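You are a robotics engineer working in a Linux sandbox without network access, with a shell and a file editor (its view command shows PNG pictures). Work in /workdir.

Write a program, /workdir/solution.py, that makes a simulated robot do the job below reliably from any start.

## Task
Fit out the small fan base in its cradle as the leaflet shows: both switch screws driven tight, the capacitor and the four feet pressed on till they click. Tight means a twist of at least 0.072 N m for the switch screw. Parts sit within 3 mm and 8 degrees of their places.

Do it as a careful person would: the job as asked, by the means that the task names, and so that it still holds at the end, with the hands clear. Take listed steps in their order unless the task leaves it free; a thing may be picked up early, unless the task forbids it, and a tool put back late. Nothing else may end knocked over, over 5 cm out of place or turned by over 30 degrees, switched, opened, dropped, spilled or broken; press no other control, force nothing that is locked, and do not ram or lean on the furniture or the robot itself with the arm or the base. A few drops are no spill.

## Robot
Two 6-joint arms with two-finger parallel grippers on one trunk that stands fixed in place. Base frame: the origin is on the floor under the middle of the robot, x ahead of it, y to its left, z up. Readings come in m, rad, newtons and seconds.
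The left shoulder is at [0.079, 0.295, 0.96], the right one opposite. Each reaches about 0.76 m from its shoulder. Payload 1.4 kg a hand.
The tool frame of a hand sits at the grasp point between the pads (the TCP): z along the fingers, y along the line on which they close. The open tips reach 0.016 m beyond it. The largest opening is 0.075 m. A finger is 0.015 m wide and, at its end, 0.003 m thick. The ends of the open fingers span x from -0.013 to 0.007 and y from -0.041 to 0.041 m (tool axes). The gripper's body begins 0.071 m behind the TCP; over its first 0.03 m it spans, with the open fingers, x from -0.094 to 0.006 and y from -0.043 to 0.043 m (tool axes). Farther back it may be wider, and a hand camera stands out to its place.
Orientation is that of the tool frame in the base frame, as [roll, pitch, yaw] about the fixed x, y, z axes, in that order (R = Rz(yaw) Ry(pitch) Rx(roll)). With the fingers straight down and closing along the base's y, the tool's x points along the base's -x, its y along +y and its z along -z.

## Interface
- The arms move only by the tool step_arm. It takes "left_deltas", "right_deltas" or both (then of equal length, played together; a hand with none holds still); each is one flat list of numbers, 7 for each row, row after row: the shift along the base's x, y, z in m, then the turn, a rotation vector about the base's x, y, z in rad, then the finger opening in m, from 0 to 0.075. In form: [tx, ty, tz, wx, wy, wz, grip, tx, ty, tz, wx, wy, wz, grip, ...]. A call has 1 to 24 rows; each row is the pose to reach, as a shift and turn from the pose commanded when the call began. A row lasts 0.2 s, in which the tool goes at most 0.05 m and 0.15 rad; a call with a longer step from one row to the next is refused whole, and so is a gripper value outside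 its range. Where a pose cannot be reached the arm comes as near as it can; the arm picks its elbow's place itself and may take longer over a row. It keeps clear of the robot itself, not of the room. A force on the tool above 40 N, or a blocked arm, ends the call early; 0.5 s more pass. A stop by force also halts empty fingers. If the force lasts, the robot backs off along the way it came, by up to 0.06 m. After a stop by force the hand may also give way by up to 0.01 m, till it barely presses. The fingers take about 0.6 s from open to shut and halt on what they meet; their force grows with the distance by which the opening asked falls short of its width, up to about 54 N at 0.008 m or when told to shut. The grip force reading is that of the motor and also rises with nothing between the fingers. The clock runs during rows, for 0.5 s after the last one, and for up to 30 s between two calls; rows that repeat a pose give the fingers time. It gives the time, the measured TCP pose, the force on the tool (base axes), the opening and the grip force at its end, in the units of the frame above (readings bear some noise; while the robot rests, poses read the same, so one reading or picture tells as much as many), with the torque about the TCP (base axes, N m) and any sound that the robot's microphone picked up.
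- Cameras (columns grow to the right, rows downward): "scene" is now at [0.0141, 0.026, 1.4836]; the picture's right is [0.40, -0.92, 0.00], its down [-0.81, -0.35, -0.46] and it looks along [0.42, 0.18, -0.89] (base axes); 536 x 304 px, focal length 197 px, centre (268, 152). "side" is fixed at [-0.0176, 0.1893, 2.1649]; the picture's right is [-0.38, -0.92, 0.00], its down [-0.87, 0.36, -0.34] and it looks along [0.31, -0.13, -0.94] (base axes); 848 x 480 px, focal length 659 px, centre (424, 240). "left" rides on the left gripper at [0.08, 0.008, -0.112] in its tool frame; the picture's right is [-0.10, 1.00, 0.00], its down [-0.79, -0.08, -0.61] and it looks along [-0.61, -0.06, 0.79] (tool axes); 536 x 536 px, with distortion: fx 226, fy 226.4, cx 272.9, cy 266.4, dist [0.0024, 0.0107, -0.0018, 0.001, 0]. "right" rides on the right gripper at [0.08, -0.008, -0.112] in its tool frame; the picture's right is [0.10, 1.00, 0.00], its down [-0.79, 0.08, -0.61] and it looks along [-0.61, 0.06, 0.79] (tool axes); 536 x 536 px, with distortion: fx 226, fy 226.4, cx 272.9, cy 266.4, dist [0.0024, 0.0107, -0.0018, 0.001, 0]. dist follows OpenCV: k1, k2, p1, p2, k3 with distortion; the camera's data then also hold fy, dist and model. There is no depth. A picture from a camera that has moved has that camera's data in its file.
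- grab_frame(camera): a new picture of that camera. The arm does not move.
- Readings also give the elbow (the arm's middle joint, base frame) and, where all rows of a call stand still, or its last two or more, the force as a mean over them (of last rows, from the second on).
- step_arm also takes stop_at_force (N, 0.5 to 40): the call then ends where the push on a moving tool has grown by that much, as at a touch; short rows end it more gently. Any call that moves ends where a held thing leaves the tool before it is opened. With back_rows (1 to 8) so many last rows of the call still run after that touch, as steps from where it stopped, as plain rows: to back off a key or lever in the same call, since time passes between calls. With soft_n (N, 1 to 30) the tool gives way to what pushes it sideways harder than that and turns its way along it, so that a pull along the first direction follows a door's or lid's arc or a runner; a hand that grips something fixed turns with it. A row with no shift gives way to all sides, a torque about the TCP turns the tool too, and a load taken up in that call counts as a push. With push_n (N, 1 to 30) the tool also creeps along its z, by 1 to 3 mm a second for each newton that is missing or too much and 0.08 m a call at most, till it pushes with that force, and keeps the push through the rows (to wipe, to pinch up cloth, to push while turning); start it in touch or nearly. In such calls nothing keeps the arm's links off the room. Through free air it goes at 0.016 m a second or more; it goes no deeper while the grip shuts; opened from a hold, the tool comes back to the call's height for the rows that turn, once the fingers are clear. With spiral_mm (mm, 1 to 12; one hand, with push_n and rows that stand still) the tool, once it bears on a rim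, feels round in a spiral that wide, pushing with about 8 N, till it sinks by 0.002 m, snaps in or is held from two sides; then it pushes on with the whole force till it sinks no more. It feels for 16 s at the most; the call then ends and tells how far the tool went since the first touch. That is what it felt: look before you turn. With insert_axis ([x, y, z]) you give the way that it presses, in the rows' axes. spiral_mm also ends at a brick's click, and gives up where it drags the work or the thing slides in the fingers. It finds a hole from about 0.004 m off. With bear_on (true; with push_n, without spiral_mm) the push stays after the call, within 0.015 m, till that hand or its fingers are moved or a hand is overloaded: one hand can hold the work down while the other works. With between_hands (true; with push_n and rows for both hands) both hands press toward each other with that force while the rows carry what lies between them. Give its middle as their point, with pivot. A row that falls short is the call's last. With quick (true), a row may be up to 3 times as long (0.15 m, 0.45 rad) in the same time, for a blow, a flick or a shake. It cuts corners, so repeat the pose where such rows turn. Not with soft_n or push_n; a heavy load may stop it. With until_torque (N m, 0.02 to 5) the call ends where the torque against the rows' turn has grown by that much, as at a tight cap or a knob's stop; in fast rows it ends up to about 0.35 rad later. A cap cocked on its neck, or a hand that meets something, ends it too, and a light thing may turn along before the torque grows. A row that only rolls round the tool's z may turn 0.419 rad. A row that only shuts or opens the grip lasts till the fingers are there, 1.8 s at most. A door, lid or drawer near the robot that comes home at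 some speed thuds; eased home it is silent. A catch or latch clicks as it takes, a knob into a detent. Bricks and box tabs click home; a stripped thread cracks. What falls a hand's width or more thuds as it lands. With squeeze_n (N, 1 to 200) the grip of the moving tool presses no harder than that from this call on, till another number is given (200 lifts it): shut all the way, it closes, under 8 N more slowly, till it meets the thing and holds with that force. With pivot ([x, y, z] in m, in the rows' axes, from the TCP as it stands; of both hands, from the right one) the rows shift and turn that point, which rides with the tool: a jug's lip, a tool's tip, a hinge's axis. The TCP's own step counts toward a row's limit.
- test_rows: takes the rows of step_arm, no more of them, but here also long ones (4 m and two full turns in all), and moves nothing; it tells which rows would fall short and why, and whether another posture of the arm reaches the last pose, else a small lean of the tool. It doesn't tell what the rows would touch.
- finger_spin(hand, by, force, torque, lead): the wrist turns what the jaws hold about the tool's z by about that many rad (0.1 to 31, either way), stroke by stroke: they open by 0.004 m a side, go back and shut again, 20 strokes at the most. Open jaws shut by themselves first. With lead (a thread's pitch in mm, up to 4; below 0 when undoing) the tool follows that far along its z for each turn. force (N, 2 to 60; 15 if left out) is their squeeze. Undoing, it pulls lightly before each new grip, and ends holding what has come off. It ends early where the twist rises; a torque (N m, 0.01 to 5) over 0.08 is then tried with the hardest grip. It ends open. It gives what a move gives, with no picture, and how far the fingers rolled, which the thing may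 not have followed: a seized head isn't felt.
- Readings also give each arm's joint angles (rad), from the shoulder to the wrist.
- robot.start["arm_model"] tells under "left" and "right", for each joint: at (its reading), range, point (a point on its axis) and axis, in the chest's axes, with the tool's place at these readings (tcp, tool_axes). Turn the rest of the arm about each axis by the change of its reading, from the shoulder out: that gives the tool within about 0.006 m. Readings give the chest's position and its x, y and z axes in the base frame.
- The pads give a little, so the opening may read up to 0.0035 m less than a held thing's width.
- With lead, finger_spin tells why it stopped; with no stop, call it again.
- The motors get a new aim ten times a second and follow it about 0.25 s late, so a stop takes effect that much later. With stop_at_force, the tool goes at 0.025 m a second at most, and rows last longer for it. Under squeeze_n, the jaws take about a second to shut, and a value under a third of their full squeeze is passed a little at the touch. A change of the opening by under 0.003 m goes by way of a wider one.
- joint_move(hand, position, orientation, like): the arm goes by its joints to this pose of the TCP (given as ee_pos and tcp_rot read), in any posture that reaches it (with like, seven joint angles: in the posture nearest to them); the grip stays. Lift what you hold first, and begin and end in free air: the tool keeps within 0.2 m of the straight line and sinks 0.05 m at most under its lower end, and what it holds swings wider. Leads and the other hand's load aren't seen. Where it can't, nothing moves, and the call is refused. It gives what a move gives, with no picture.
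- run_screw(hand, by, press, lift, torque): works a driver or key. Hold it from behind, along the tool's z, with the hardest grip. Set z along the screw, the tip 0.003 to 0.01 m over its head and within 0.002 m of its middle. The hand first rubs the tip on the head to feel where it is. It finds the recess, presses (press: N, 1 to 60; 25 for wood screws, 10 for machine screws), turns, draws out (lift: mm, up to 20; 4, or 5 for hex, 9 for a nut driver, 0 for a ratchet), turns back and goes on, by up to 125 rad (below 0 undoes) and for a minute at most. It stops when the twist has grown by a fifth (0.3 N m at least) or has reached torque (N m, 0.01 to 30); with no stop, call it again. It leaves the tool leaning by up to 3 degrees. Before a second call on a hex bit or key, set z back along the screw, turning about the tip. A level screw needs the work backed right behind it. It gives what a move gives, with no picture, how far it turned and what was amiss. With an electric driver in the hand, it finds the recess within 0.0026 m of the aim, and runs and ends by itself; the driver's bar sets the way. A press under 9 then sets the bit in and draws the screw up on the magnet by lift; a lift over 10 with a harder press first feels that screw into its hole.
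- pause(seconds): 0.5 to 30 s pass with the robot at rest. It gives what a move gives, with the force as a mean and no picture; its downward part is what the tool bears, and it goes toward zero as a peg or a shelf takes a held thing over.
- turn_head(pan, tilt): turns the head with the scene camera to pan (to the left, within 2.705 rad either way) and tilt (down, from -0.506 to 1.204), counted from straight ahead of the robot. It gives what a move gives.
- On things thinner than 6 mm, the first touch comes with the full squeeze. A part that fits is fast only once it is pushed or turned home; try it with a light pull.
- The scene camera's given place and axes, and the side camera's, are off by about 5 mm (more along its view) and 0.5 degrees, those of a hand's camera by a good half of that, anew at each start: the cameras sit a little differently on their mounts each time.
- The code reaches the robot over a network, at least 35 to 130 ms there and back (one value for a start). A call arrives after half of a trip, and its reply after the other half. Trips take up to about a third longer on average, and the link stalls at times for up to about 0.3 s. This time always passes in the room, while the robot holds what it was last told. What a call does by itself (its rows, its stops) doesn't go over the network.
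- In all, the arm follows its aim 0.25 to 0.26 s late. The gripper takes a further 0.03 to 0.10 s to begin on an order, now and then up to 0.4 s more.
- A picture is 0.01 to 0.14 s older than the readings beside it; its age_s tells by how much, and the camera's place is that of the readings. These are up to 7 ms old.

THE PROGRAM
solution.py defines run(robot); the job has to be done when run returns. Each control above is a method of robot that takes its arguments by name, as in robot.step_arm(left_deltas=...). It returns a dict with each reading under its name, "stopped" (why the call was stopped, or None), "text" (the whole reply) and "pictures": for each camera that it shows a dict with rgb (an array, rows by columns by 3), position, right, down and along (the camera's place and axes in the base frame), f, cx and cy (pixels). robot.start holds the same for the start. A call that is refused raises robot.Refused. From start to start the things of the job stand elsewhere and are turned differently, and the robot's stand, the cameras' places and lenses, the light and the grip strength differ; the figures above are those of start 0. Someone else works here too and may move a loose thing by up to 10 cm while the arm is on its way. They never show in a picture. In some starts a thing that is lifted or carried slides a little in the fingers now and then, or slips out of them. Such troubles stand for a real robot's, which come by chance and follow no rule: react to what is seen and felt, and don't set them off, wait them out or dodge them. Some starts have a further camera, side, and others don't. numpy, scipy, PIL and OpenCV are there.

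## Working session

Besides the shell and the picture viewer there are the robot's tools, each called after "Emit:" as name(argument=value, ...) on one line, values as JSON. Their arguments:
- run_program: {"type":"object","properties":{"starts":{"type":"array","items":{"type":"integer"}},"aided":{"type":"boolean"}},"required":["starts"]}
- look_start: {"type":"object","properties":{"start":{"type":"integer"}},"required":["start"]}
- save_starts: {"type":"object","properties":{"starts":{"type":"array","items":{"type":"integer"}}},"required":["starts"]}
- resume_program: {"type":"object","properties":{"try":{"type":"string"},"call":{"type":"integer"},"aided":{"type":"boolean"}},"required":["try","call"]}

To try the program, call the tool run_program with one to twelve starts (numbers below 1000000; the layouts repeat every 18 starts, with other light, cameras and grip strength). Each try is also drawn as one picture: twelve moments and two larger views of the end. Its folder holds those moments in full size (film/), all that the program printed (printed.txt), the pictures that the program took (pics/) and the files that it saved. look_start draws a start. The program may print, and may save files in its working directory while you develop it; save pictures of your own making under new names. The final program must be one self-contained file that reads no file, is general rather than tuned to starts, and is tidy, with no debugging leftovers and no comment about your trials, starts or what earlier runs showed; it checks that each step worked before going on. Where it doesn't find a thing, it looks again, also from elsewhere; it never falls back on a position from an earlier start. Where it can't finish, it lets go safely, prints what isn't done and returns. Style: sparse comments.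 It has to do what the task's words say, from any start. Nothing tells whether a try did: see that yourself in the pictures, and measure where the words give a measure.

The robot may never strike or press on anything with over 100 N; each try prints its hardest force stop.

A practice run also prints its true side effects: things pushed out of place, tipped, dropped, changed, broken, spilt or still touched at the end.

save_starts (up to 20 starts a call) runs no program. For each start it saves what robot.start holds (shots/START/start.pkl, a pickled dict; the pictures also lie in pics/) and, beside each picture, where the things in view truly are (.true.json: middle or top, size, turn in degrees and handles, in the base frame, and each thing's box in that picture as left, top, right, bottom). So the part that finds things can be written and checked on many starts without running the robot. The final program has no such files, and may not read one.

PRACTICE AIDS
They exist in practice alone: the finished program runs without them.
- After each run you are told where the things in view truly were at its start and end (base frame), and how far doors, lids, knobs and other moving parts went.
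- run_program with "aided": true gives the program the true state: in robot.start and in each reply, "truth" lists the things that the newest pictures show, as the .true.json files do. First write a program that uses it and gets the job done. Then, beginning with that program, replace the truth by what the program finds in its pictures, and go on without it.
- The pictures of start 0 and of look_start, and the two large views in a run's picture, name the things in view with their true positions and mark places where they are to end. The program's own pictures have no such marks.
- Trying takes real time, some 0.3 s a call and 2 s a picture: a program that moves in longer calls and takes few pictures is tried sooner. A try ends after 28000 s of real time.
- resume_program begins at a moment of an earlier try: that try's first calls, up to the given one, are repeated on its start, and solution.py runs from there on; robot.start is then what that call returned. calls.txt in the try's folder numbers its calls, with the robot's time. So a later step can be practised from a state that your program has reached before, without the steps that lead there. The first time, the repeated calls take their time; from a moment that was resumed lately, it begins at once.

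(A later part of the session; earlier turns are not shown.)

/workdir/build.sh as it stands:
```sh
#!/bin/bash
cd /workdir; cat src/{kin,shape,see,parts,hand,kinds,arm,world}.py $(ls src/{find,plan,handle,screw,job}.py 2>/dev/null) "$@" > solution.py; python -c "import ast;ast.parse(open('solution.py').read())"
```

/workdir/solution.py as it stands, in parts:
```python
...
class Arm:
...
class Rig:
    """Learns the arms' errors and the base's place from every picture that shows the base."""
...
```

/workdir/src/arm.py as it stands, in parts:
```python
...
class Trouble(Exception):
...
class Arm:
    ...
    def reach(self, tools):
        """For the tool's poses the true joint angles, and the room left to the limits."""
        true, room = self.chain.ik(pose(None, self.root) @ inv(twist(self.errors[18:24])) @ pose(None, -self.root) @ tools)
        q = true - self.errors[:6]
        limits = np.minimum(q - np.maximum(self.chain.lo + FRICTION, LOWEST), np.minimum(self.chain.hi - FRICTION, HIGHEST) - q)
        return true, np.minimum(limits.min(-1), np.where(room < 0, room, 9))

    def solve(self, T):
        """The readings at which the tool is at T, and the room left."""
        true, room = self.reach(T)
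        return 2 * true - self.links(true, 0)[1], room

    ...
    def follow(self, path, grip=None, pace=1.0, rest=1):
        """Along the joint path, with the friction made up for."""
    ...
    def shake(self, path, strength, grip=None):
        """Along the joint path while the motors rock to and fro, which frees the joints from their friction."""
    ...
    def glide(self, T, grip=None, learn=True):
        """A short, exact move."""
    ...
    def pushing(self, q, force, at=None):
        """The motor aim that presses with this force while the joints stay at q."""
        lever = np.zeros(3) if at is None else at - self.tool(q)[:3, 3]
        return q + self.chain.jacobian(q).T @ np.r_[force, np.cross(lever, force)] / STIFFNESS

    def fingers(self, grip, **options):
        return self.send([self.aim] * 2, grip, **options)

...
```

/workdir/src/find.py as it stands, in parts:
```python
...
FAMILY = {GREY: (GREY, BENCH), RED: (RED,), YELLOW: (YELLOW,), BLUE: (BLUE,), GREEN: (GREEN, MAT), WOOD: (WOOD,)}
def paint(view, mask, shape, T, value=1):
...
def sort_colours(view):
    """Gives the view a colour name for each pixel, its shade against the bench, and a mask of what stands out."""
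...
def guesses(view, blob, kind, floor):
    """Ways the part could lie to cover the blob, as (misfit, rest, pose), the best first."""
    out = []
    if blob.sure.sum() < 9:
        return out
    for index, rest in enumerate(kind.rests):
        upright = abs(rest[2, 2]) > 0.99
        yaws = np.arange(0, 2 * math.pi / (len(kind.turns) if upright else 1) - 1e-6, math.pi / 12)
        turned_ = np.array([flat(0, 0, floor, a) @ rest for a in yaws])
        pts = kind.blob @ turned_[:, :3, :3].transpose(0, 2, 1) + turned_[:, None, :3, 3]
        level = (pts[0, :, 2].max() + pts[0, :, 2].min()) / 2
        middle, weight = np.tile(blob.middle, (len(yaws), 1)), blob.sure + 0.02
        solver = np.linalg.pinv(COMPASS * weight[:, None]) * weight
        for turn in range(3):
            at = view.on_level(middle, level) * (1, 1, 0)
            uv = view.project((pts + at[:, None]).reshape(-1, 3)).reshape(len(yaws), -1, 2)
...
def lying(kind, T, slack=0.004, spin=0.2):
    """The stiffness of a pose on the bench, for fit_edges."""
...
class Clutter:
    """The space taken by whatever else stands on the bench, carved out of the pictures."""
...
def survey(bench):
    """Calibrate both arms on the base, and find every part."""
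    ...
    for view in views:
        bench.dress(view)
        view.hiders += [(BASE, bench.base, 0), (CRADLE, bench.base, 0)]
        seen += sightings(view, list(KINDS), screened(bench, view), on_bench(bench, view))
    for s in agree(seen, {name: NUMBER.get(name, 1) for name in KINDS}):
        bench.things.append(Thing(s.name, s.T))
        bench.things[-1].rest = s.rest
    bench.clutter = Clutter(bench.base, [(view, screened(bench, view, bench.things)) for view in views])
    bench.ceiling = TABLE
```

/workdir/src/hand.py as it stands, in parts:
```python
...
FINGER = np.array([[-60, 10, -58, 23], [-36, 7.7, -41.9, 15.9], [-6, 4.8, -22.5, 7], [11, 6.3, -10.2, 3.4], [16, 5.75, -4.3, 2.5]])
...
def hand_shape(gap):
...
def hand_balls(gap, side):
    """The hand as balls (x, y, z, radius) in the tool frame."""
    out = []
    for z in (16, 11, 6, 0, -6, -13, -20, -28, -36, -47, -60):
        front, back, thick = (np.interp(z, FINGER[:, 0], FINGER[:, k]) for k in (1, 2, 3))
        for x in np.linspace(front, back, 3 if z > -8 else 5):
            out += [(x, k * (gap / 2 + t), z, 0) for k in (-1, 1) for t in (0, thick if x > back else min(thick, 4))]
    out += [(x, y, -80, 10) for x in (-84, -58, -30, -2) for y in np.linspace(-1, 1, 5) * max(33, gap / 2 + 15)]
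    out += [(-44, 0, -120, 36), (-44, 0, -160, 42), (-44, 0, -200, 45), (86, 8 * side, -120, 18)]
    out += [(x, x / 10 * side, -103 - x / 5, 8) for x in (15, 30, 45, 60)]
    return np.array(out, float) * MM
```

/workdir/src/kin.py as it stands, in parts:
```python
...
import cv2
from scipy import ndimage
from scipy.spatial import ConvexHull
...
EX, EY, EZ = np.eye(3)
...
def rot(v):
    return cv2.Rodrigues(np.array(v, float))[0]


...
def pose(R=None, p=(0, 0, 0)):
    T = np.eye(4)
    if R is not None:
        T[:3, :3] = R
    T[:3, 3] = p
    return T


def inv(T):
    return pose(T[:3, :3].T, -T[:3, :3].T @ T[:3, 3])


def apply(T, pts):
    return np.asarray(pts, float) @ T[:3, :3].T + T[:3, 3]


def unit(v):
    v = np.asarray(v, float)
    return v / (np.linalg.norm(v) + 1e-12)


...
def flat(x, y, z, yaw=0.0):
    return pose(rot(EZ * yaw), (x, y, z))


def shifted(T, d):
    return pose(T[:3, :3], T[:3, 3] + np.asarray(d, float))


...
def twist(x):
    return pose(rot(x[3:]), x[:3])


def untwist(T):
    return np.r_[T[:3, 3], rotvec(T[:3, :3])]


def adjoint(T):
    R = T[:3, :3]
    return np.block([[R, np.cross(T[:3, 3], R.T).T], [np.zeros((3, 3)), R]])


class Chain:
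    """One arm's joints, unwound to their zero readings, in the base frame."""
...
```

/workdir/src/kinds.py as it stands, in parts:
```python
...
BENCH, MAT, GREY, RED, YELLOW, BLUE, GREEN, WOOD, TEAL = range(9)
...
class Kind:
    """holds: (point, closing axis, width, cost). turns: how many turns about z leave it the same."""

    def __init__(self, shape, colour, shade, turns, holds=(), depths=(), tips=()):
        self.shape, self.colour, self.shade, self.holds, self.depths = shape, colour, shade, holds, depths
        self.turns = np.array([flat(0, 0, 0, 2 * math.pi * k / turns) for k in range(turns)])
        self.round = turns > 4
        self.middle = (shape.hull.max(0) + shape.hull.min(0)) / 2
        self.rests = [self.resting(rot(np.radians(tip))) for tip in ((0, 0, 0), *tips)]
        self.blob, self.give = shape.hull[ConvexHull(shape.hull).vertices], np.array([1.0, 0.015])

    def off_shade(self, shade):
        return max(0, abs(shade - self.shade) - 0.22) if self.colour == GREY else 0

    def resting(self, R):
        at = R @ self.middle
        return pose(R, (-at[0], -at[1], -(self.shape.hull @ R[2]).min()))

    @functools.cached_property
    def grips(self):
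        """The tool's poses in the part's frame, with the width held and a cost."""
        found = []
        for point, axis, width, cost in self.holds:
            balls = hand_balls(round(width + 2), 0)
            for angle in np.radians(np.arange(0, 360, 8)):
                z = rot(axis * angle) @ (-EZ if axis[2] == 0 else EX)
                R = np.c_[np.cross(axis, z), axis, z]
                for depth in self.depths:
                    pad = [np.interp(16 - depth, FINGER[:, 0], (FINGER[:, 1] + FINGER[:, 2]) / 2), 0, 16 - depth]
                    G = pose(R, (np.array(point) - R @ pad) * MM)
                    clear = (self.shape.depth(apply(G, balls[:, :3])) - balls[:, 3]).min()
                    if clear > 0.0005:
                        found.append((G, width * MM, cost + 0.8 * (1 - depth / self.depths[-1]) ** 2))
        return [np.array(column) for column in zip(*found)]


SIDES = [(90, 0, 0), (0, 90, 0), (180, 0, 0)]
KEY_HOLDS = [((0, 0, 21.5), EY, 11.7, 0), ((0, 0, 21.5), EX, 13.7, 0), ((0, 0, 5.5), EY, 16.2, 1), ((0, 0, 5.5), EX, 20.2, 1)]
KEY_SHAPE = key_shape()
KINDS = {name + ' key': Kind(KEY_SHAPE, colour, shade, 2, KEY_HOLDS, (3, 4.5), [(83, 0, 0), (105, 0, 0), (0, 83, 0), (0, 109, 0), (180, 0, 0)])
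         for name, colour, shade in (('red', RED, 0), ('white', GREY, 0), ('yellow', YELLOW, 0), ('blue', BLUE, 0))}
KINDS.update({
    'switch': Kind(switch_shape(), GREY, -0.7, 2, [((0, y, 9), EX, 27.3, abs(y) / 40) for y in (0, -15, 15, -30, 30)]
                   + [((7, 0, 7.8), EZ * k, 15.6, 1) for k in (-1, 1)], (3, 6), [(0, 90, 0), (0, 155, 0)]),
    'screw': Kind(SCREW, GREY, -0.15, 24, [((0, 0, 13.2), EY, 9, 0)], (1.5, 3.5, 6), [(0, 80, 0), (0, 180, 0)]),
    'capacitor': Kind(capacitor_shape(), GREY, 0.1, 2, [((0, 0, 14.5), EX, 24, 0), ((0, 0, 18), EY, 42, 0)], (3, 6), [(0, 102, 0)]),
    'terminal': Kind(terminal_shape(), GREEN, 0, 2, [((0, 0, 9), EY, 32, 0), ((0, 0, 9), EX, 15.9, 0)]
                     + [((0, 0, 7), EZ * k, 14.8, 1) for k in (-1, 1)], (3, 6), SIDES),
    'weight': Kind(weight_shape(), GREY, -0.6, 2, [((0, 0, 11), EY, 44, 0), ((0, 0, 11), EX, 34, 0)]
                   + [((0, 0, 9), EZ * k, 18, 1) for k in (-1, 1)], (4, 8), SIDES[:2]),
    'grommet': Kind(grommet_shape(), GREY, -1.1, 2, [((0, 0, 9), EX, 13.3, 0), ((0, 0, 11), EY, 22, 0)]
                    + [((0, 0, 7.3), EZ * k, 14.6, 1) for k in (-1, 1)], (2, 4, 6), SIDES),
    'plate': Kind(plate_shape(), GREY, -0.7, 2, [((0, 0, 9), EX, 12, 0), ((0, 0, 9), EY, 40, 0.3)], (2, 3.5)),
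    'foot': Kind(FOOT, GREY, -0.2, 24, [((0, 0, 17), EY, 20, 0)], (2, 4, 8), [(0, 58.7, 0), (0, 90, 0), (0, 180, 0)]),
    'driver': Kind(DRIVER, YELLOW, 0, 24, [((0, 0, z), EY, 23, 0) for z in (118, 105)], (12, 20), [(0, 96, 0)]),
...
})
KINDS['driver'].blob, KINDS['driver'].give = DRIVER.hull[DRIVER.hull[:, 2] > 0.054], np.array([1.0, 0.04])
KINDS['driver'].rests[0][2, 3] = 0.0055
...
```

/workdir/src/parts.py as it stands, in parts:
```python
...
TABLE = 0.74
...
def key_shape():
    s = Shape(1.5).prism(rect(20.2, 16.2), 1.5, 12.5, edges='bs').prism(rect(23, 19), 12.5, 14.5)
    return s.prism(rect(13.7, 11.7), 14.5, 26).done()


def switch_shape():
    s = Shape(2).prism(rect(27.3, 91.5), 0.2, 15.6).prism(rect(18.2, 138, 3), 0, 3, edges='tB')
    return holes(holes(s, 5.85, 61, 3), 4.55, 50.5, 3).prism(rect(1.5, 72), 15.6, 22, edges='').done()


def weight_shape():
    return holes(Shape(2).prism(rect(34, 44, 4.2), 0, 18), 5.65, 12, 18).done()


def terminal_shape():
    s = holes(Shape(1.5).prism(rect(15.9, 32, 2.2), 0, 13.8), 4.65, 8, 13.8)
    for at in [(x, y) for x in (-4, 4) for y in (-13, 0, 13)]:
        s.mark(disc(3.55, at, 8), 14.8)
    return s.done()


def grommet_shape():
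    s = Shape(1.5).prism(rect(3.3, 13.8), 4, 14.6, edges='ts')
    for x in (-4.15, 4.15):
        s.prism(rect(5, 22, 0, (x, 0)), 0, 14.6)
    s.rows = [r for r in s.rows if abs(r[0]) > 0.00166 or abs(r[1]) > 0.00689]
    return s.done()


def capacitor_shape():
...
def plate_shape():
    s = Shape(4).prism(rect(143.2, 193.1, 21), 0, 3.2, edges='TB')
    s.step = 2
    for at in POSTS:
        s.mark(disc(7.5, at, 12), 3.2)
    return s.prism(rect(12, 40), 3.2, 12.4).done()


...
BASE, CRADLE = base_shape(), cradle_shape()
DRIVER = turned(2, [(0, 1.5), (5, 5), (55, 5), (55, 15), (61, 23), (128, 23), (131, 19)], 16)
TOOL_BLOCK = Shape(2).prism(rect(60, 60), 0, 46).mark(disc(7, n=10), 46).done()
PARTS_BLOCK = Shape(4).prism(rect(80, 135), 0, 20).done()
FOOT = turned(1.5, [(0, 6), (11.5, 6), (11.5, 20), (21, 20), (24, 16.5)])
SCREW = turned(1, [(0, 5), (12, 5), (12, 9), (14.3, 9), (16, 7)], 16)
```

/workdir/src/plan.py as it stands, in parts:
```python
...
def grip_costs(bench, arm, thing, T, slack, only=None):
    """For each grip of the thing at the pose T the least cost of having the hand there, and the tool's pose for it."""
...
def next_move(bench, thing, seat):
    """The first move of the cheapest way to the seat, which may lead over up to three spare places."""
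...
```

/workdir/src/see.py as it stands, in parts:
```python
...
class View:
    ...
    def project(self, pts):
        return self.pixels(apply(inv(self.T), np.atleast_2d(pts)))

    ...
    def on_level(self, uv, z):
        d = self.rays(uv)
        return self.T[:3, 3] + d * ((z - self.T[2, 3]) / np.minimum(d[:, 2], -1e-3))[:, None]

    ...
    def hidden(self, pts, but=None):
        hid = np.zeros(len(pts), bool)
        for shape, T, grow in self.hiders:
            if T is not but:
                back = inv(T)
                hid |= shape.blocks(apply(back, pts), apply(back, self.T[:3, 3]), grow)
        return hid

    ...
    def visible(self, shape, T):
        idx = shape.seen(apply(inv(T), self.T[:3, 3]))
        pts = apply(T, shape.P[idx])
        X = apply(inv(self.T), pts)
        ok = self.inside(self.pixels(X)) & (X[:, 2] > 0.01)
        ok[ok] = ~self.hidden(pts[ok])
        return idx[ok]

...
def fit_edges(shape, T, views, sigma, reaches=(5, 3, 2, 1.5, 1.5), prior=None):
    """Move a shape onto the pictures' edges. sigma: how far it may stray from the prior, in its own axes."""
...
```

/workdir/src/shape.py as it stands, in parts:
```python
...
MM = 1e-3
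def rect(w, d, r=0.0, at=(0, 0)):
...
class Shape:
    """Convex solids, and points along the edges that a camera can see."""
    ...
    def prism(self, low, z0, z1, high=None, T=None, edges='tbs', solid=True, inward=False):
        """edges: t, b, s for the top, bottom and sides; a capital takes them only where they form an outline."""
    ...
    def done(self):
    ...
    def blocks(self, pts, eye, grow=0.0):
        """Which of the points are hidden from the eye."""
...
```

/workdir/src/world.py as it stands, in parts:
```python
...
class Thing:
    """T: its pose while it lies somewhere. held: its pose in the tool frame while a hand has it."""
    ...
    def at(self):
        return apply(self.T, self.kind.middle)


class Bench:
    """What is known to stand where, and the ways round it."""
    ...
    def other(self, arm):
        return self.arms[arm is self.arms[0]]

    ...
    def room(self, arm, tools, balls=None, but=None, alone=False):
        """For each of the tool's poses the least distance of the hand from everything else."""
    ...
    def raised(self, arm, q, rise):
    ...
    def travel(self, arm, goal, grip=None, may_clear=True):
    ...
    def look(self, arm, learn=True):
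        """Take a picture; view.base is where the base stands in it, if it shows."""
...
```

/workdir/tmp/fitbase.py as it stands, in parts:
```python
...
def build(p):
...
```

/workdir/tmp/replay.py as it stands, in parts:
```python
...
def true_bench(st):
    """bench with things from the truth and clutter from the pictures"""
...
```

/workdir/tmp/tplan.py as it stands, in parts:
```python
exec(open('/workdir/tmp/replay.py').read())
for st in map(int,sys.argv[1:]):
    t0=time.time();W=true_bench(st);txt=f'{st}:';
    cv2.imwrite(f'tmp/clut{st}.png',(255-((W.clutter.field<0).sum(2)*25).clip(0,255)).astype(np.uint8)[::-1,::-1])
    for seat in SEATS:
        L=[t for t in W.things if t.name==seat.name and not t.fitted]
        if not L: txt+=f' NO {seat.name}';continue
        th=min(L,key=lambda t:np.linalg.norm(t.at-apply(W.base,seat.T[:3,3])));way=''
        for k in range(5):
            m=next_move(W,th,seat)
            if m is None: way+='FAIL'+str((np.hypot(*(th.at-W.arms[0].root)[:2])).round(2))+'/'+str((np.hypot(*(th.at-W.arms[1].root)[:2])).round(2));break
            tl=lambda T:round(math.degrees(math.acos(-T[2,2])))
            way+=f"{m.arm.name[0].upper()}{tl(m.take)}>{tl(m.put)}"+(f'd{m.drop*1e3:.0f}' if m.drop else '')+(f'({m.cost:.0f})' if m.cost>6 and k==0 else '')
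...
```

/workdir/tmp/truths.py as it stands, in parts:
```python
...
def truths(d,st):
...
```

View /workdir/tmp/a.png

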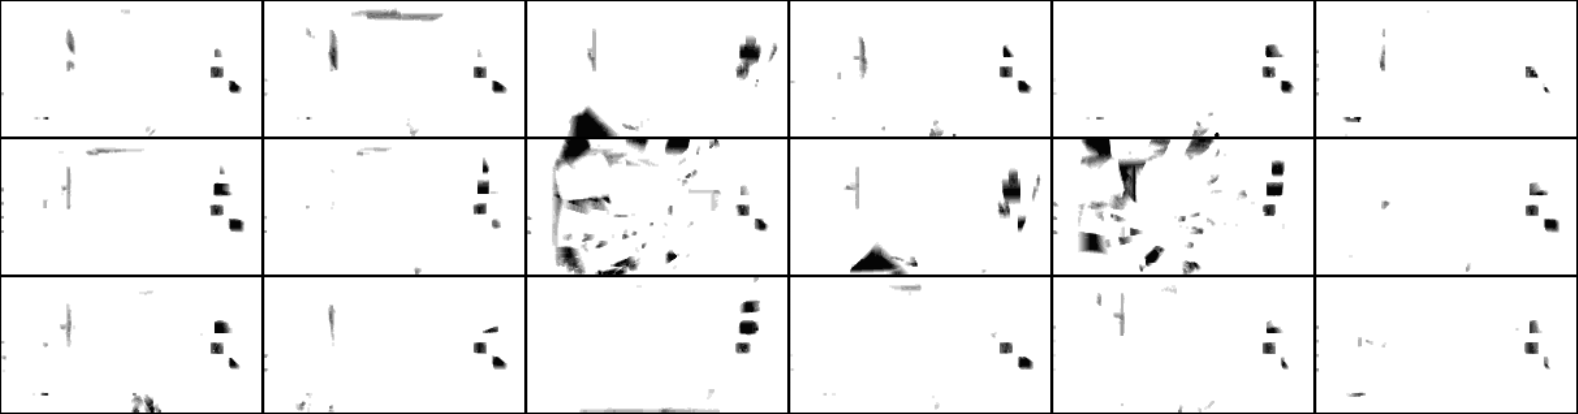

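```bash
cd /workdir && cat > tmp/thard.py <<'E'
exec(open('/workdir/tmp/replay.py').read())
rng=np.random.default_rng(0)
Rall=Rotation.random(120000,random_state=0).as_matrix();Rall=Rall[Rall[:,2,2]<-0.3]
PT={'key':(21.5,[(EY,11.7),(EX,13.7)]),'screw':(13.5,[(None,9)]),'foot':(18,[(None,20)]),'grommet':(11,[(EX,13.3),(EY,22)]),'terminal':(10,[(EY,32),(EX,16)]),'weight':(13,[(EY,44),(EX,34)])}
def best(W,th,nobase=False):
    z,axes=PT[th.name.split()[-1]];p=np.r_[th.at[:2],TABLE+(z if th.rest==0 else 13)*MM];res=[];touch=-9
    if nobase:
        old=W.solids;W.solids=lambda:[(s,T) for s,T in old() if s is not BASE and s is not CRADLE]+[(CR2,W.base)]
    for arm in W.arms:
        T=np.tile(np.eye(4),(len(Rall),1,1));T[:,:3,:3]=Rall;T[:,:3,3]=p-Rall@np.array([0,0,0.013])
        T=T[arm.reach(T)[1]>0.01]
        if not len(T): continue
        T=T[:6000];touch=max(touch,W.room(arm,T,hand_balls(0,arm.side),but=th,alone=True).max())
        for ax,w in axes:
            y=T[:,:3,1];inc=np.degrees(np.arcsin(abs(y[:,2])));h=y[:,:2]/np.linalg.norm(y[:,:2],axis=1)[:,None]
            mis=0*inc if ax is None else np.degrees(np.arccos(abs(h@(th.T[:3,:3]@ax)[:2]).clip(0,1)))
            ok=(inc<45)&(mis<30)
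            if not ok.any(): continue
            c=W.room(arm,T[ok],hand_balls(round(w+8),arm.side),but=th,alone=True)
            for i,m,cc,t in zip(inc[ok],mis[ok],c,T[ok]):
                if cc>0.001: res.append((i+0.3*m,arm.name[0],i,m,math.degrees(math.acos(-t[2,2]))))
    if nobase: W.solids=old
    return ('%s inc%.0f mis%.0f lean%.0f'%min(res)[1:] if res else 'none')+(' touch' if touch>0.001 else ' NOTOUCH')
CR2=Shape().prism(rect(186,238),0,8,edges='')
for k in (-1,1):
    CR2.prism(rect(50,10,0,(0,k*107.5)),8,54,edges='')
    for y in (-58,58): CR2.prism(rect(10,34,0,(k*82.5,y)),8,54,edges='')
CR2.done()
for st in map(int,sys.argv[1:]):
    W=true_bench(st);W.clutter=None
    for th in W.things:
        if th.kind.holds and min(grip_costs(W,a,th,th.T,0.009)[0].min() for a in W.arms)>50:
            p=apply(inv(W.base),th.at)*1e3
            print(st,f"{th.name[:6]}({p[0]:.0f},{p[1]:.0f}|{'/'.join('%.0f'%(100*np.hypot(*(th.at-a.root)[:2])) for a in W.arms)})",best(W,th),'| no base:',best(W,th,True),flush=True)
E
(python tmp/thard.py 0 1 3 4 5 6 7 & python tmp/thard.py 9 11 12 13 14 15 16; wait) 2>&1 | sort -n
```

```text
0 screw(130,-111|69/71) r inc18 mis0 lean58 touch | no base: l inc1 mis0 lean48 touch
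1 gromme(96,129|60/82) l inc0 mis14 lean35 touch | no base: l inc0 mis1 lean27 touch
3 foot(103,-64|61/68) none touch | no base: none touch
4 red ke(131,112|60/80) l inc1 mis6 lean34 touch | no base: l inc0 mis0 lean33 touch
4 yellow(116,-64|63/68) l inc13 mis21 lean33 touch | no base: l inc13 mis21 lean33 touch
5 termin(124,-154|79/70) none touch | no base: none touch
6 screw(123,-72|60/72) l inc0 mis0 lean31 touch | no base: l inc0 mis0 lean31 touch
7 foot(124,-149|74/73) r inc25 mis0 lean60 touch | no base: r inc25 mis0 lean60 touch
7 foot(69,-154|69/68) r inc2 mis0 lean52 touch | no base: l inc1 mis0 lean51 touch
7 weight(77,-195|72/67) r inc1 mis3 lean47 touch | no base: r inc1 mis3 lean47 touch
9 yellow(-103,-40|27/74) l inc1 mis5 lean32 touch | no base: l inc2 mis2 lean52 touch
11 foot(121,-12|60/75) l inc1 mis0 lean27 touch | no base: l inc0 mis0 lean44 touch
12 blue k(109,72|59/73) l inc0 mis27 lean41 touch | no base: l inc1 mis16 lean27 touch
13 screw(107,-47|69/76) none NOTOUCH | no base: none NOTOUCH
13 weight(106,-162|73/71) none touch | no base: none touch
13 yellow(98,138|65/86) l inc2 mis11 lean39 touch | no base: l inc1 mis1 lean42 touch
14 foot(103,62|50/71) l inc0 mis0 lean2 touch | no base: l inc0 mis0 lean2 touch
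15 weight(120,-20|65/75) none NOTOUCH | no base: l inc6 mis14 lean50 touch
16 red ke(108,-90|68/63) r inc0 mis1 lean55 touch | no base: r inc0 mis1 lean55 touch
16 screw(137,-51|68/67) r inc28 mis0 lean58 touch | no base: r inc1 mis0 lean44 touch
```

```bash
cd /workdir && python - <<'E'
s=open('src/hand.py').read()
a=s.index("    out = []\n    for z in (16");b=s.index("    out += [(x, y, -80, 10)")
s=s[:a]+'''    out = []
    for i, z in enumerate(np.r_[16:-14:-3, -14:-61:-4.6]):
        front, back, thick = (np.interp(z, FINGER[:, 0], FINGER[:, k]) for k in (1, 2, 3))
        cut = [(front, 0), (front, thick), (back, min(thick, 4))] + [(back, 0), ((front + back) / 2, thick / 2 + 1.2)] * (i % 3 == 0)
        out += [(x, k * (gap / 2 + y), z, 0) for x, y in cut for k in (-1, 1)]
'''+s[b:]
s+='''

def pad_overlap(xz):
    """How far the points lie inside the pad's outline."""
    x, z = xz.T
    return np.min([16 - z, np.interp(z, FINGER[:, 0], FINGER[:, 1]) - x, (x - np.interp(z, FINGER[:, 0], FINGER[:, 2])) * 0.8, z + 14], 0)
'''
open('src/hand.py','w').write(s)
s=open('src/kinds.py').read()
a=s.index("    @functools.cached_property");b=s.index("KINDS['driver'].blob")
s=s[:a]+'''    @functools.cached_property
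    def grips(self):
        """The tool's poses in the part's frame, with the width held and a cost."""
        found, grid = [], np.array([(u, v) for u in np.linspace(-1, 1, 9) for v in np.linspace(-1, 1, 9)])
        for point, axis, width, size, cost in self.holds:
            balls, hand = hand_balls(round(width + 2), 0), hand_shape(round(width + 2))
            up = EZ if axis[2] == 0 else EY
            along = np.cross(axis, up)
            face = grid * size @ np.array([along, up])
            for angle in np.radians(np.arange(0, 360, 6)):
                z = rot(axis * angle) @ -up
                R = np.c_[np.cross(axis, z), axis, z]
                for aside, depth in ((a, d) for a in (-3, 0.7, 4) for d in self.depths):
                    at = np.array([aside - max(depth, 0) / 3, 0, 16 - depth])
                    inside = pad_overlap((face @ R + at)[:, ::2])
                    G = pose(R, (np.array(point) - R @ at) * MM)
                    if inside.max() > 1.9 and (self.shape.depth(apply(G, balls[:, :3])) - balls[:, 3]).min() > 0.0005 \\
                            and hand.depth(apply(inv(G), self.shape.skin)).min() > 0:
                        offset = np.average(face @ along, weights=inside.clip(0))
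                        found.append((G, width * MM, cost + 2.5 * max(0, 1 - inside.max() / 5.5) ** 2 + (offset / 6) ** 2))
        return [np.array(column) for column in zip(*found)]


def flat_holds(point, width, size):
    return [(point, EZ * k, width, size, 1) for k in (-1, 1)]


SIDES = [(90, 0, 0), (0, 90, 0), (180, 0, 0)]
KEY = key_shape()
KEY_HOLDS = [((0, 0, 20.2), EY, 11.7, (6.8, 5.7), 0), ((0, 0, 20.2), EX, 13.7, (5.8, 5.7), 0),
             ((0, 0, 7), EY, 16.2, (10, 5.5), 1), ((0, 0, 7), EX, 20.2, (8, 5.5), 1)]
KEY_TIPS = [(83, 0, 0), (105, 0, 0), (0, 83, 0), (0, 109, 0), (180, 0, 0)]
KINDS = {name + ' key': Kind(KEY, colour, 0, 2, KEY_HOLDS, (-3, -1, 1, 3), KEY_TIPS)
         for name, colour in (('red', RED), ('white', GREY), ('yellow', YELLOW), ('blue', BLUE))}
KINDS.update({
    'switch': Kind(switch_shape(), GREY, -0.7, 2, [((0, y, 8), EX, 27.3, (9, 7.6), abs(y) / 40) for y in (0, -18, 18, -35, 35)]
                   + flat_holds((8, 0, 7.8), 15.6, (5, 15)), (-2, 1, 4), [(0, 90, 0), (0, 155, 0)]),
    'screw': Kind(SCREW, GREY, -0.15, 24, [((0, 0, 13.2), EY, 9, (0, 1.1), 0)], (1, 2, 3.5, 5), [(0, 80, 0), (0, 180, 0)]),
    'capacitor': Kind(capacitor_shape(), GREY, 0.1, 2, [((0, 0, 14.5), EX, 24, (15, 0), 0), ((0, 0, 16), EY, 42, (7, 8), 0)],
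                      (-2, 1, 4, 6), [(0, 102, 0)]),
    'terminal': Kind(terminal_shape(), GREEN, 0, 2, [((0, 0, 7), EY, 32, (5.7, 6.8), 0), ((0, 0, 7), EX, 15.9, (13.8, 6.8), 0)]
                     + flat_holds((0, 0, 7.4), 14.8, (5, 13)), (-3, 0, 3), SIDES),
    'weight': Kind(weight_shape(), GREY, -0.6, 2, [((0, 0, 9), EY, 44, (12.8, 9), 0), ((0, 0, 9), EX, 34, (17.8, 9), 0)]
                   + flat_holds((0, 0, 9), 18, (17, 22)), (-5, -2, 2), SIDES[:2]),
    'grommet': Kind(grommet_shape(), GREY, -1.1, 2, [((0, 0, 7.3), EX, 13.3, (11, 7.3), 0), ((0, 0, 7.3), EY, 22, (6.6, 7.3), 0)]
                    + flat_holds((0, 0, 7.3), 14.6, (6.6, 11)), (-4, -2, 0, 3), SIDES),
    'plate': Kind(plate_shape(), GREY, -0.7, 2, [((0, 0, 7.8), EX, 12, (20, 4.6), 0), ((0, 0, 7.8), EY, 40, (6, 4.6), 0.3)], (-2, -0.5, 1, 2.5)),
    'foot': Kind(FOOT, GREY, -0.2, 24, [((0, 0, 16.2), EY, 20, (0, 4.7), 0)], (-2, -0.5, 1, 2.5, 6), [(0, 58.7, 0), (0, 90, 0), (0, 180, 0)]),
    'driver': Kind(DRIVER, YELLOW, 0, 24, [((0, 0, z), EY, 23, (0, 12), 0) for z in (115, 95)], (12,), [(0, 96, 0)]),
    'parts block': Kind(PARTS_BLOCK, WOOD, 0, 2),
    'tool block': Kind(TOOL_BLOCK, WOOD, 0, 4),
})
'''+s[b:]
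s=s.replace('"""holds: (point, closing axis, width, cost).','"""holds: (middle, closing axis, width, half the size of the faces held, cost).')
open('src/kinds.py','w').write(s)
s=open('src/find.py').read()
s=s.replace("    bench.ceiling = TABLE\n","    bench.ceiling, bench.front = TABLE, min(apply(inv(bench.base), t.at)[0] for t in bench.things)\n")
open('src/find.py','w').write(s)
E
cat > src/handle.py <<'E'


# ---------------------------------------------------------------- taking, carrying and fitting

def nearest_turn(kind, T, like):
    """Of the poses that look the same as T the one nearest to another."""
    if kind.round:
        x = T[:3, :3].T @ like[:3, 0]
        return T @ flat(0, 0, 0, math.atan2(x[1], x[0]))
    return max((T @ turn for turn in kind.turns), key=lambda S: np.trace(S[:3, :3].T @ like[:3, :3]))


def presence(view, thing, T):
    """The share of the thing's outline in the picture that is filled with its colour."""
    mask = paint(view, np.zeros(view.odd.shape, np.uint8), thing.shape, T)
    y, x = np.nonzero(cv2.erode(mask, np.ones((3, 3))))
    pts = view.on_level(np.c_[x, y], apply(T, thing.kind.middle)[2]) if len(x) else np.zeros((0, 3))
    ok = ~view.hidden(pts[::3], but=thing.T)
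    return np.mean((view.odd & np.isin(view.colour, FAMILY[thing.kind.colour]))[y, x][::3][ok]) if ok.sum() > 3 else 0.0


def confirm(bench, view, thing):
    """Correct the thing's pose by a close picture; False if it is not there."""
    sort_colours(view)
    view.hiders = [h for h in view.hiders if h[1] is not thing.T] + [(BASE, bench.base, 0), (CRADLE, bench.base, 0)]
    stiff, best = lying(thing.kind, thing.T, 0.0025, 0.08), None
    for dx, dy in ((0, 0), (3, 0), (-3, 0), (0, 3), (0, -3)):
        fit = fit_edges(thing.shape, shifted(thing.T, (dx * MM, dy * MM, 0)), [view], stiff, (5, 4, 3, 2, 1.5, 1.5), thing.T)
        best = fit if best is None or fit.share > best.share + 0.02 else best
    seen = presence(view, thing, best.T)
    say('confirm', thing.name, 'share %.2f presence %.2f' % (best.share, seen), (best.T - thing.T)[:3, 3] * 1e3, pic=(view, thing.shape, best.T))
    if best.share > 0.45 and seen > 0.5:
        thing.T = best.T
        return True
    return False


def take(bench, move, thing):
    arm, G, width = move.arm, thing.kind.grips[0][move.grip], thing.kind.grips[1][move.grip]
    tool = move.take
    for slack in (0.02, 0.016, 0.012, 0.009):
        balls = hand_balls(round((width + slack) / MM), arm.side)
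        if bench.room(arm, tool, balls, but=thing, alone=True)[0] > 0.003:
            break
    back = max((unit(-tool[:3, 2] + EZ * k) for k in (0.3, 1, 5)),
               key=lambda d: min(0.006, bench.room(arm, [shifted(tool, d * s) for s in (0.01, 0.02, 0.035)], balls, but=thing, alone=True).min()))
    bench.travel(arm, arm.solve(shifted(tool, back * 0.035))[0], width + slack)
    arm.glide(shifted(tool, back * 0.025))
    if not confirm(bench, bench.look(arm, learn=False), thing):
        return False
    lies = nearest_turn(thing.kind, thing.T, tool @ inv(G))
    tool = lies @ G
    off = arm.glide(shifted(tool, back * 0.004))
    off = arm.glide(tool)
    slip = untwist(inv(tool) @ arm.tool()) * (1, 0, 1, 0, 1, 0)
    arm.fingers(0)
    say('take', thing.name, arm.name, 'off %.1f' % (off * 1e3), slip * 1e3, 'gap %.1f of %.1f' % (arm.gap * 1e3, width * 1e3), arm.reply[arm.name + '_grasp_force'])
    if not -0.005 < arm.gap - width < 0.002:
        arm.fingers(width + slack)
        arm.follow([arm.solve(shifted(tool, back * 0.035))[0]])
        return False
    thing.held, thing.T, arm.load = inv(G @ twist(slip)), None, thing
    arm.follow([arm.solve(shifted(tool, EZ * 0.008))[0], bench.raised(arm, arm.q, 0.035)], pace=0.5)
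    return True


def in_hand(thing):
    """How firmly the pads fix the held thing's pose, for fit_edges."""
    A = adjoint(pose(None, (0, 0, -0.01)) @ thing.held)
    stiff = A.T @ np.diag(1 / np.square([0.0025, 0.0005, 0.0025, 0.02, 0.08, 0.02 + 0.2 * thing.kind.round])) @ A
    stiff[5, 5] += 1e6 * thing.kind.round
    return stiff


def gauge(bench, arm, watcher, base):
    """Pictures from both hands tell how the thing is held and where the base stands as this arm reckons it."""
    thing, views = arm.load, [bench.look(a, learn=False) for a in (arm, watcher) if a is not None]
    start, tool = thing.held, arm.tool()
    centre = pose(None, (tool @ start)[:3, 3])
    H0 = block_diag(in_hand(thing), np.diag(1 / np.square([0.002] * 3 + [0.006] * 3)), np.diag(1 / np.square([0.003] * 3 + [0.015] * 3)))
    P = tool @ start
    maps = [(np.eye(6, 18), np.eye(6, 18, 6)), (np.c_[np.eye(6), np.zeros((6, 6)), adjoint(inv(P) @ centre)],
                                                np.c_[np.zeros((6, 6)), np.eye(6), adjoint(inv(base) @ centre)])]
    H1, g1 = H0.copy(), np.zeros(18)
    for view, (_, J) in zip(views, maps):
        view.hiders = [h for h in view.hiders if h[0] is not thing.shape or any(h[1] is t.T for t in bench.things)] + [(BASE, bench.base, 0)]
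        if view.base is not None:
            H1 += J.T @ view.info @ J / 4
            g1 += J.T @ view.info @ untwist(inv(base) @ view.base) / 4
    x, loose = np.linalg.solve(H1, g1), np.linalg.inv(H1)
    for reaches in ((6, 4, 3, 2), (3, 2, 1.5), (2, 1.5, 1.5)):
        H, g, shares = H1.copy(), g1.copy(), []
        for view, (J, _) in zip(views, maps):
            stiff = np.linalg.inv(J @ loose @ J.T)
            fit = fit_edges(thing.shape, P @ twist(J @ x), [view], stiff, reaches)
            shares.append(fit.share)
            if fit.share > 0.35:
                H += J.T @ fit.info @ J / 4
                g += J.T @ ((fit.info + stiff) @ untwist(inv(P) @ fit.T) - stiff @ J @ x) / 4
        x = np.linalg.solve(H, g)
    thing.held = start @ twist(x[:6])
    sd = np.sqrt(np.diag(np.linalg.inv(H)))
    say('gauge', np.array(shares), 'base', np.array([v.share for v in views]), 'part', x[:6] * 1e3, 'base', x[6:12] * 1e3, 'sd', sd[:3] * 1e3,
        pic=[(v, thing.shape, P @ twist(J @ x)) for v, (J, _) in zip(views, maps)])
    return base @ twist(x[6:12]), max(shares)


def watch(bench, arm):
    """Bring the free hand's camera to where it sees the other hand's load from the side."""
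    thing, watcher, tool = arm.load, bench.other(arm), arm.tool()
    T = tool @ thing.held
    target = apply(T, thing.kind.middle)
    sight = unit(apply(tool, arm.lens[:3, 3]) - target)
    hiders = [(hand_shape(round(arm.gap / MM)), inv(tool)), (BASE, inv(bench.base))]

    def merit(eye):
        pts = apply(T, thing.shape.P[thing.shape.seen(apply(inv(T), eye))][::2])
        for shape, back in hiders:
            pts = pts[~shape.blocks(apply(back, pts), apply(back, eye), 0.001)]
        return len(pts) * (1 - (unit(eye - target) @ sight) ** 2) / max(np.linalg.norm(eye - target), 0.16) ** 2

    return watcher if bench.face(watcher, target, 0.17, merit=merit) else None


def release(bench, arm, width):
    thing = arm.load
    arm.fingers(width + 0.006)
    thing.T, thing.held, arm.load = arm.tool() @ thing.held, None, None
    arm.follow([arm.solve(shifted(arm.tool(), EZ * 0.01))[0], bench.raised(arm, arm.q, 0.035)], pace=0.5)


def set_down(bench, move, thing):
    arm, G, width = move.arm, thing.kind.grips[0][move.grip], thing.kind.grips[1][move.grip]
    goal = move.put @ inv(G)
    bench.travel(arm, arm.solve(shifted(move.put, EZ * 0.025))[0])
    arm.glide(shifted(goal, EZ * 0.004) @ inv(thing.held))
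    off = arm.glide(shifted(goal, -EZ * 0.002) @ inv(thing.held), learn=False)
    say('set down', (arm.tool() @ thing.held - goal)[:3, 3] * 1e3)
    release(bench, arm, width)
    thing.T, thing.rest = goal, move.rest


def insert(bench, move, thing, seat):
    arm, G, width = move.arm, thing.kind.grips[0][move.grip], thing.kind.grips[1][move.grip]
    hover = shifted(move.put, EZ * (seat.depth - move.drop + 0.008))
    bench.travel(arm, arm.solve(shifted(hover, EZ * 0.01))[0])
    arm.glide(hover)
    watcher, base = watch(bench, arm), bench.base
    for attempt in range(4):
        base, share = gauge(bench, arm, watcher, base)
        goal = nearest_turn(thing.kind, base @ seat.T, move.put @ inv(G))

        def at(height):
            return shifted(goal, EZ * height) @ inv(thing.held)

        def error():
            return untwist(inv(goal) @ arm.tool() @ thing.held)

        for _ in range(4):
            arm.glide(at(seat.depth + 0.002))
            say('  above', error() * 1e3)
            if np.linalg.norm(error()[:2]) < 0.0005:
                break
        low = max(seat.depth - 0.007, move.drop - 0.003, -0.003)
        arm.shake([arm.solve(at(h))[0] for h in (seat.depth + 0.002, low, low)], [1.2] * 11)
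        say('  in', error() * 1e3, arm.reply[arm.name + '_wrist_force'], extra(arm.reply['text']))
        if error()[2] < max(seat.depth - 0.003, move.drop + 0.001):
            break
        arm.glide(at(seat.depth + 0.004), learn=False)
    else:
        return False
    q = arm.solve(at(move.drop))[0]
    text = arm.shake([arm.q, q, arm.pushing(q, -EZ * 4 * (not move.drop))], [1.2] * 9)
    say('  seat', error() * 1e3, arm.reply[arm.name + '_wrist_force'], extra(text))
    for force in (8, 16, 24, 32)[:4 * (seat.push > 0)]:
        text = arm.shake([arm.pushing(q, -EZ * force)], [1.0] * 4)
        say('  push', force, error() * 1e3, (arm.aim - arm.q) * 1e3, arm.reply[arm.name + '_wrist_force'], extra(text))
        if 'click' in text:
            break
    arm.shake([arm.q], [1.0] * 4)
    release(bench, arm, width)
    thing.T, thing.fitted = bench.base @ seat.T, True
    return True


def fit_part(bench, seat):
    loose = [t for t in bench.things if t.name == seat.name and not t.fitted]
    thing = min(loose, key=lambda t: np.linalg.norm(t.at - apply(bench.base, seat.T[:3, 3])))
    for _ in range(6):
        move = next_move(bench, thing, seat)
        if move is None:
            raise Trouble('no grip for the ' + thing.name)
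        say('move', thing.name, move.arm.name, 'cost %.1f' % move.cost, 'tilt', np.degrees(np.arccos([-move.take[2, 2], -move.put[2, 2]])), move.rest, move.drop)
        if not take(bench, move, thing):
            continue
        if move.rest is not None:
            set_down(bench, move, thing)
        elif insert(bench, move, thing, seat):
            return
        else:
            break
    raise Trouble('the %s is not in' % thing.name)
E
sed -i 's/^from scipy import ndimage/from scipy import ndimage\nfrom scipy.linalg import block_diag/' src/kin.py
cat > src/devlog.py <<'E'


import pickle, time, traceback, os, base64, zlib
np.set_printoptions(precision=1, suppress=True, linewidth=200)
SPY = None
class Spy:
    def __init__(s, robot):
        global SPY
        SPY = s
        s._r = robot; s.start = robot.start; s.Refused = robot.Refused; s.calls = []; s.n = 0; s.t = 0; s.truth = None; s.log = open('log.txt', 'w'); s.pics = 0
    def __getattr__(s, k):
        f = getattr(s._r, k)
        def g(**kw):
            s.n += 1
            o = f(**kw); s.t = o.get('t', s.t)
            if o.get('truth') is not None: s.truth = o['truth']
            s.pics += k == 'grab_frame'
            s.calls.append((k, kw, {a: ({c: {x: y for x, y in p.items() if x != 'rgb'} for c, p in b.items()} if a == 'pictures' else b) for a, b in o.items()}))
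            return o
        return g
def extra(text):
    return ' | '.join(l for l in text.split('\n') if l and not l.startswith(('left', 'right', 'chest', 'head', 't:')))
def draw(v, shape, T, size=300):
    uv = v.project(apply(T, shape.hull)); lo, hi = uv.min(0), uv.max(0); c = (lo + hi) / 2; r = min(max(hi - lo) / 2 * 1.25 + 14, 270); k = size / (2 * r)
    M = np.array([[k, 0, k * (0.5 - c[0] + r) - 0.5], [0, k, k * (0.5 - c[1] + r) - 0.5]])
    im = cv2.warpAffine(v.rgb, M, (size, size), flags=cv2.INTER_CUBIC).astype(np.float32)
    im = (255 * np.clip(im / max(np.percentile(im, 99.5), 1), 0, 1) ** 0.8).astype(np.uint8)[..., ::-1].copy()
    idx = v.visible(shape, T)
    if len(idx):
        for p in v.project(apply(T, shape.P[idx])) @ M[:, :2].T + M[:, 2]:
            cv2.circle(im, (int(p[0] * 16), int(p[1] * 16)), 12, (255, 0, 255), -1, cv2.LINE_AA, 4)
    return im[::-1, ::-1].copy()
def say(*words, pic=None):
    line = '%d %.0fs ' % (SPY.n, SPY.t) + ' '.join(np.array2string(w, precision=2 if abs(w).max() <= 1 else 1) if isinstance(w, np.ndarray) and w.size else str(w) for w in words)
    print(line, file=SPY.log, flush=True)
    for i, p in enumerate([] if pic is None else pic if isinstance(pic, list) else [pic]):
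        im = draw(*p); cv2.putText(im, '%d %s' % (SPY.n, words[0]), (3, 14), 0, 0.5, (0, 0, 255), 1)
        cv2.imwrite('dbg_%04d_%d.jpg' % (SPY.n, i), im)
def freeze(bench):
    arms = [{k: v for k, v in a.__dict__.items() if k not in ('robot', 'chain', 'load')} | {'chain': a.chain.__dict__, 'load': bench.things.index(a.load) if a.load else None} for a in bench.arms]
    things = [{k: v for k, v in t.__dict__.items() if k not in ('kind', 'shape')} for t in bench.things]
    rest = {k: v for k, v in bench.__dict__.items() if k not in ('robot', 'arms', 'things', 'rig', 'clutter')}
    sight = [(bench.arms.index(s[0]),) + s[1:] for s in bench.rig.sightings]
    return dict(arms=arms, things=things, rest=rest, sight=sight, base=bench.rig.base, clutter=(bench.clutter.back, np.packbits(bench.clutter.field < 0)), n=SPY.n if SPY else 0)
def thaw(robot, d):
    W = Bench.__new__(Bench); W.__dict__.update(d['rest']); W.robot = robot; W.things = []; W.arms = []
    for t in d['things']:
        th = Thing(t['name']); th.__dict__.update(t); W.things.append(th)
    for a in d['arms']:
        A = Arm.__new__(Arm); A.__dict__.update(a); A.robot = robot; A.chain = Chain.__new__(Chain); A.chain.__dict__.update(a['chain'])
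        A.load = None if a['load'] is None else W.things[a['load']]; W.arms.append(A)
    W.rig = Rig(W.arms, d['base']); W.rig.sightings = [(W.arms[s[0]],) + s[1:] for s in d['sight']]
    W.clutter = Clutter.__new__(Clutter); W.clutter.back = d['clutter'][0]
    solid = np.unpackbits(d['clutter'][1])[:np.prod(Clutter.CELLS)].reshape(Clutter.CELLS) > 0
    W.clutter.field = ndimage.distance_transform_edt(~solid).astype(np.float32) * Clutter.STEP - 0.002
    return W
def checkpoint(bench, tag):
    pickle.dump(freeze(bench), open('state_%s.pkl' % tag, 'wb')); say('CHECKPOINT', tag)
def resumed(robot):
    d = pickle.loads(zlib.decompress(base64.b64decode(STATE))); robot.n = d['n']
    return thaw(robot, d)
def finish(robot):
    print('calls', robot.n, 'pics', robot.pics, 't', robot.t, 'cpu', round(time.process_time()))
    pickle.dump(dict(calls=robot.calls, start=robot.start), open('log.pkl', 'wb'))
E
cat > tmp/e.py <<'E'
def run(robot):
    robot=Spy(robot)
    try:
        W=Bench(robot);survey(W);checkpoint(W,'survey')
        say([(t.name,t.rest) for t in W.things],W.base[:2,3]*1e3,[a.sure is not None for a in W.arms])
        for i,seat in enumerate(SEATS[:5]):
            fit_part(W,seat);checkpoint(W,str(i))
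    except Exception: traceback.print_exc()
    finish(robot)
E
cat > resume.sh <<'E'
#!/bin/bash
# resume.sh state.pkl script.py
cd /workdir; python -c "
import sys,zlib,base64,pickle
b=open('$1','rb').read();print('call',pickle.loads(b)['n'])
open('tmp/state.py','w').write('STATE=%r\n'%base64.b64encode(zlib.compress(b)))"; ./build.sh src/devlog.py tmp/state.py $2
E
chmod +x resume.sh; ./build.sh src/devlog.py tmp/e.py; (python tmp/tplan.py 2 5 0 & python tmp/tplan.py 9 14 17; wait); (nohup sh -c 'for i in $(seq 1 12); do sleep 20; top -bn1 | head -12 | tail -6; done' > tmp/top.txt 2>&1 &)
```

```text
2: red:L12>12 whi:L12>12 yel:L18>18 blu:L12>12 swi:L12>12 scr:L0>0 scr:L12>12 cap:L6>6 ter:L18>18 wei:L18>18 gro:L12>12 pla:L12>12 foo:L12>12 foo:L12>12 foo:L36>36 foo:L12>12 39
9: red:L12>12 whi:L18>18 yel:L18>18 blu:L12>12 swi:L18>18 scr:L12>12 scr:L12>12 cap:L12>12 ter:L12>12 wei:L0>0 gro:L12>12 pla:L12>12 foo:L12>12 foo:L12>12 foo:L12>12 foo:L12>12 40
5: red:L18>18 whi:L24>24 yel:L30>30 blu:L30>30d3 swi:L24>24 scr:L18>18 scr:R42>42 cap:R42>42 ter:FAIL0.79/0.7 wei:R36>36(6)FAIL0.46/0.46 gro:L12>12(8)L48>48d10 pla:L36>36 foo:L42>42 foo:R48>48 foo:R42>42 foo:R18>18 38
14: red:L6>6 whi:L12>12 yel:L12>12 blu:L12>12 swi:L12>12 scr:L12>12 scr:L12>12 cap:L6>6 ter:L24>24 wei:L18>18 gro:L24>24 pla:L6>6 foo:L12>12 foo:L12>12 foo:L12>12 foo:R12>12 54
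0: red:L12>12 whi:L12>12 yel:L6>6 blu:L12>12 swi:L12>12 scr:L48>48 scr:FAIL0.69/0.71 cap:L24>24 ter:L12>12 wei:L30>30 gro:L30>30d10 pla:L12>12 foo:R36>36FAIL0.49/0.38 foo:L36>36 foo:L30>30 foo:L18>18 37
17: red:L12>12 whi:L18>18 yel:L12>12 blu:L18>18 swi:L18>18 scr:L0>0 scr:R38>42R18>18 cap:R30>30 ter:R36>36 wei:R30>30L18>18d3 gro:L36>36d10 pla:L18>18 foo:L30>30 foo:R36>36 foo:R42>42 foo:R12>12 38<string>:19: RuntimeWarning: invalid value encountered in arccos
```

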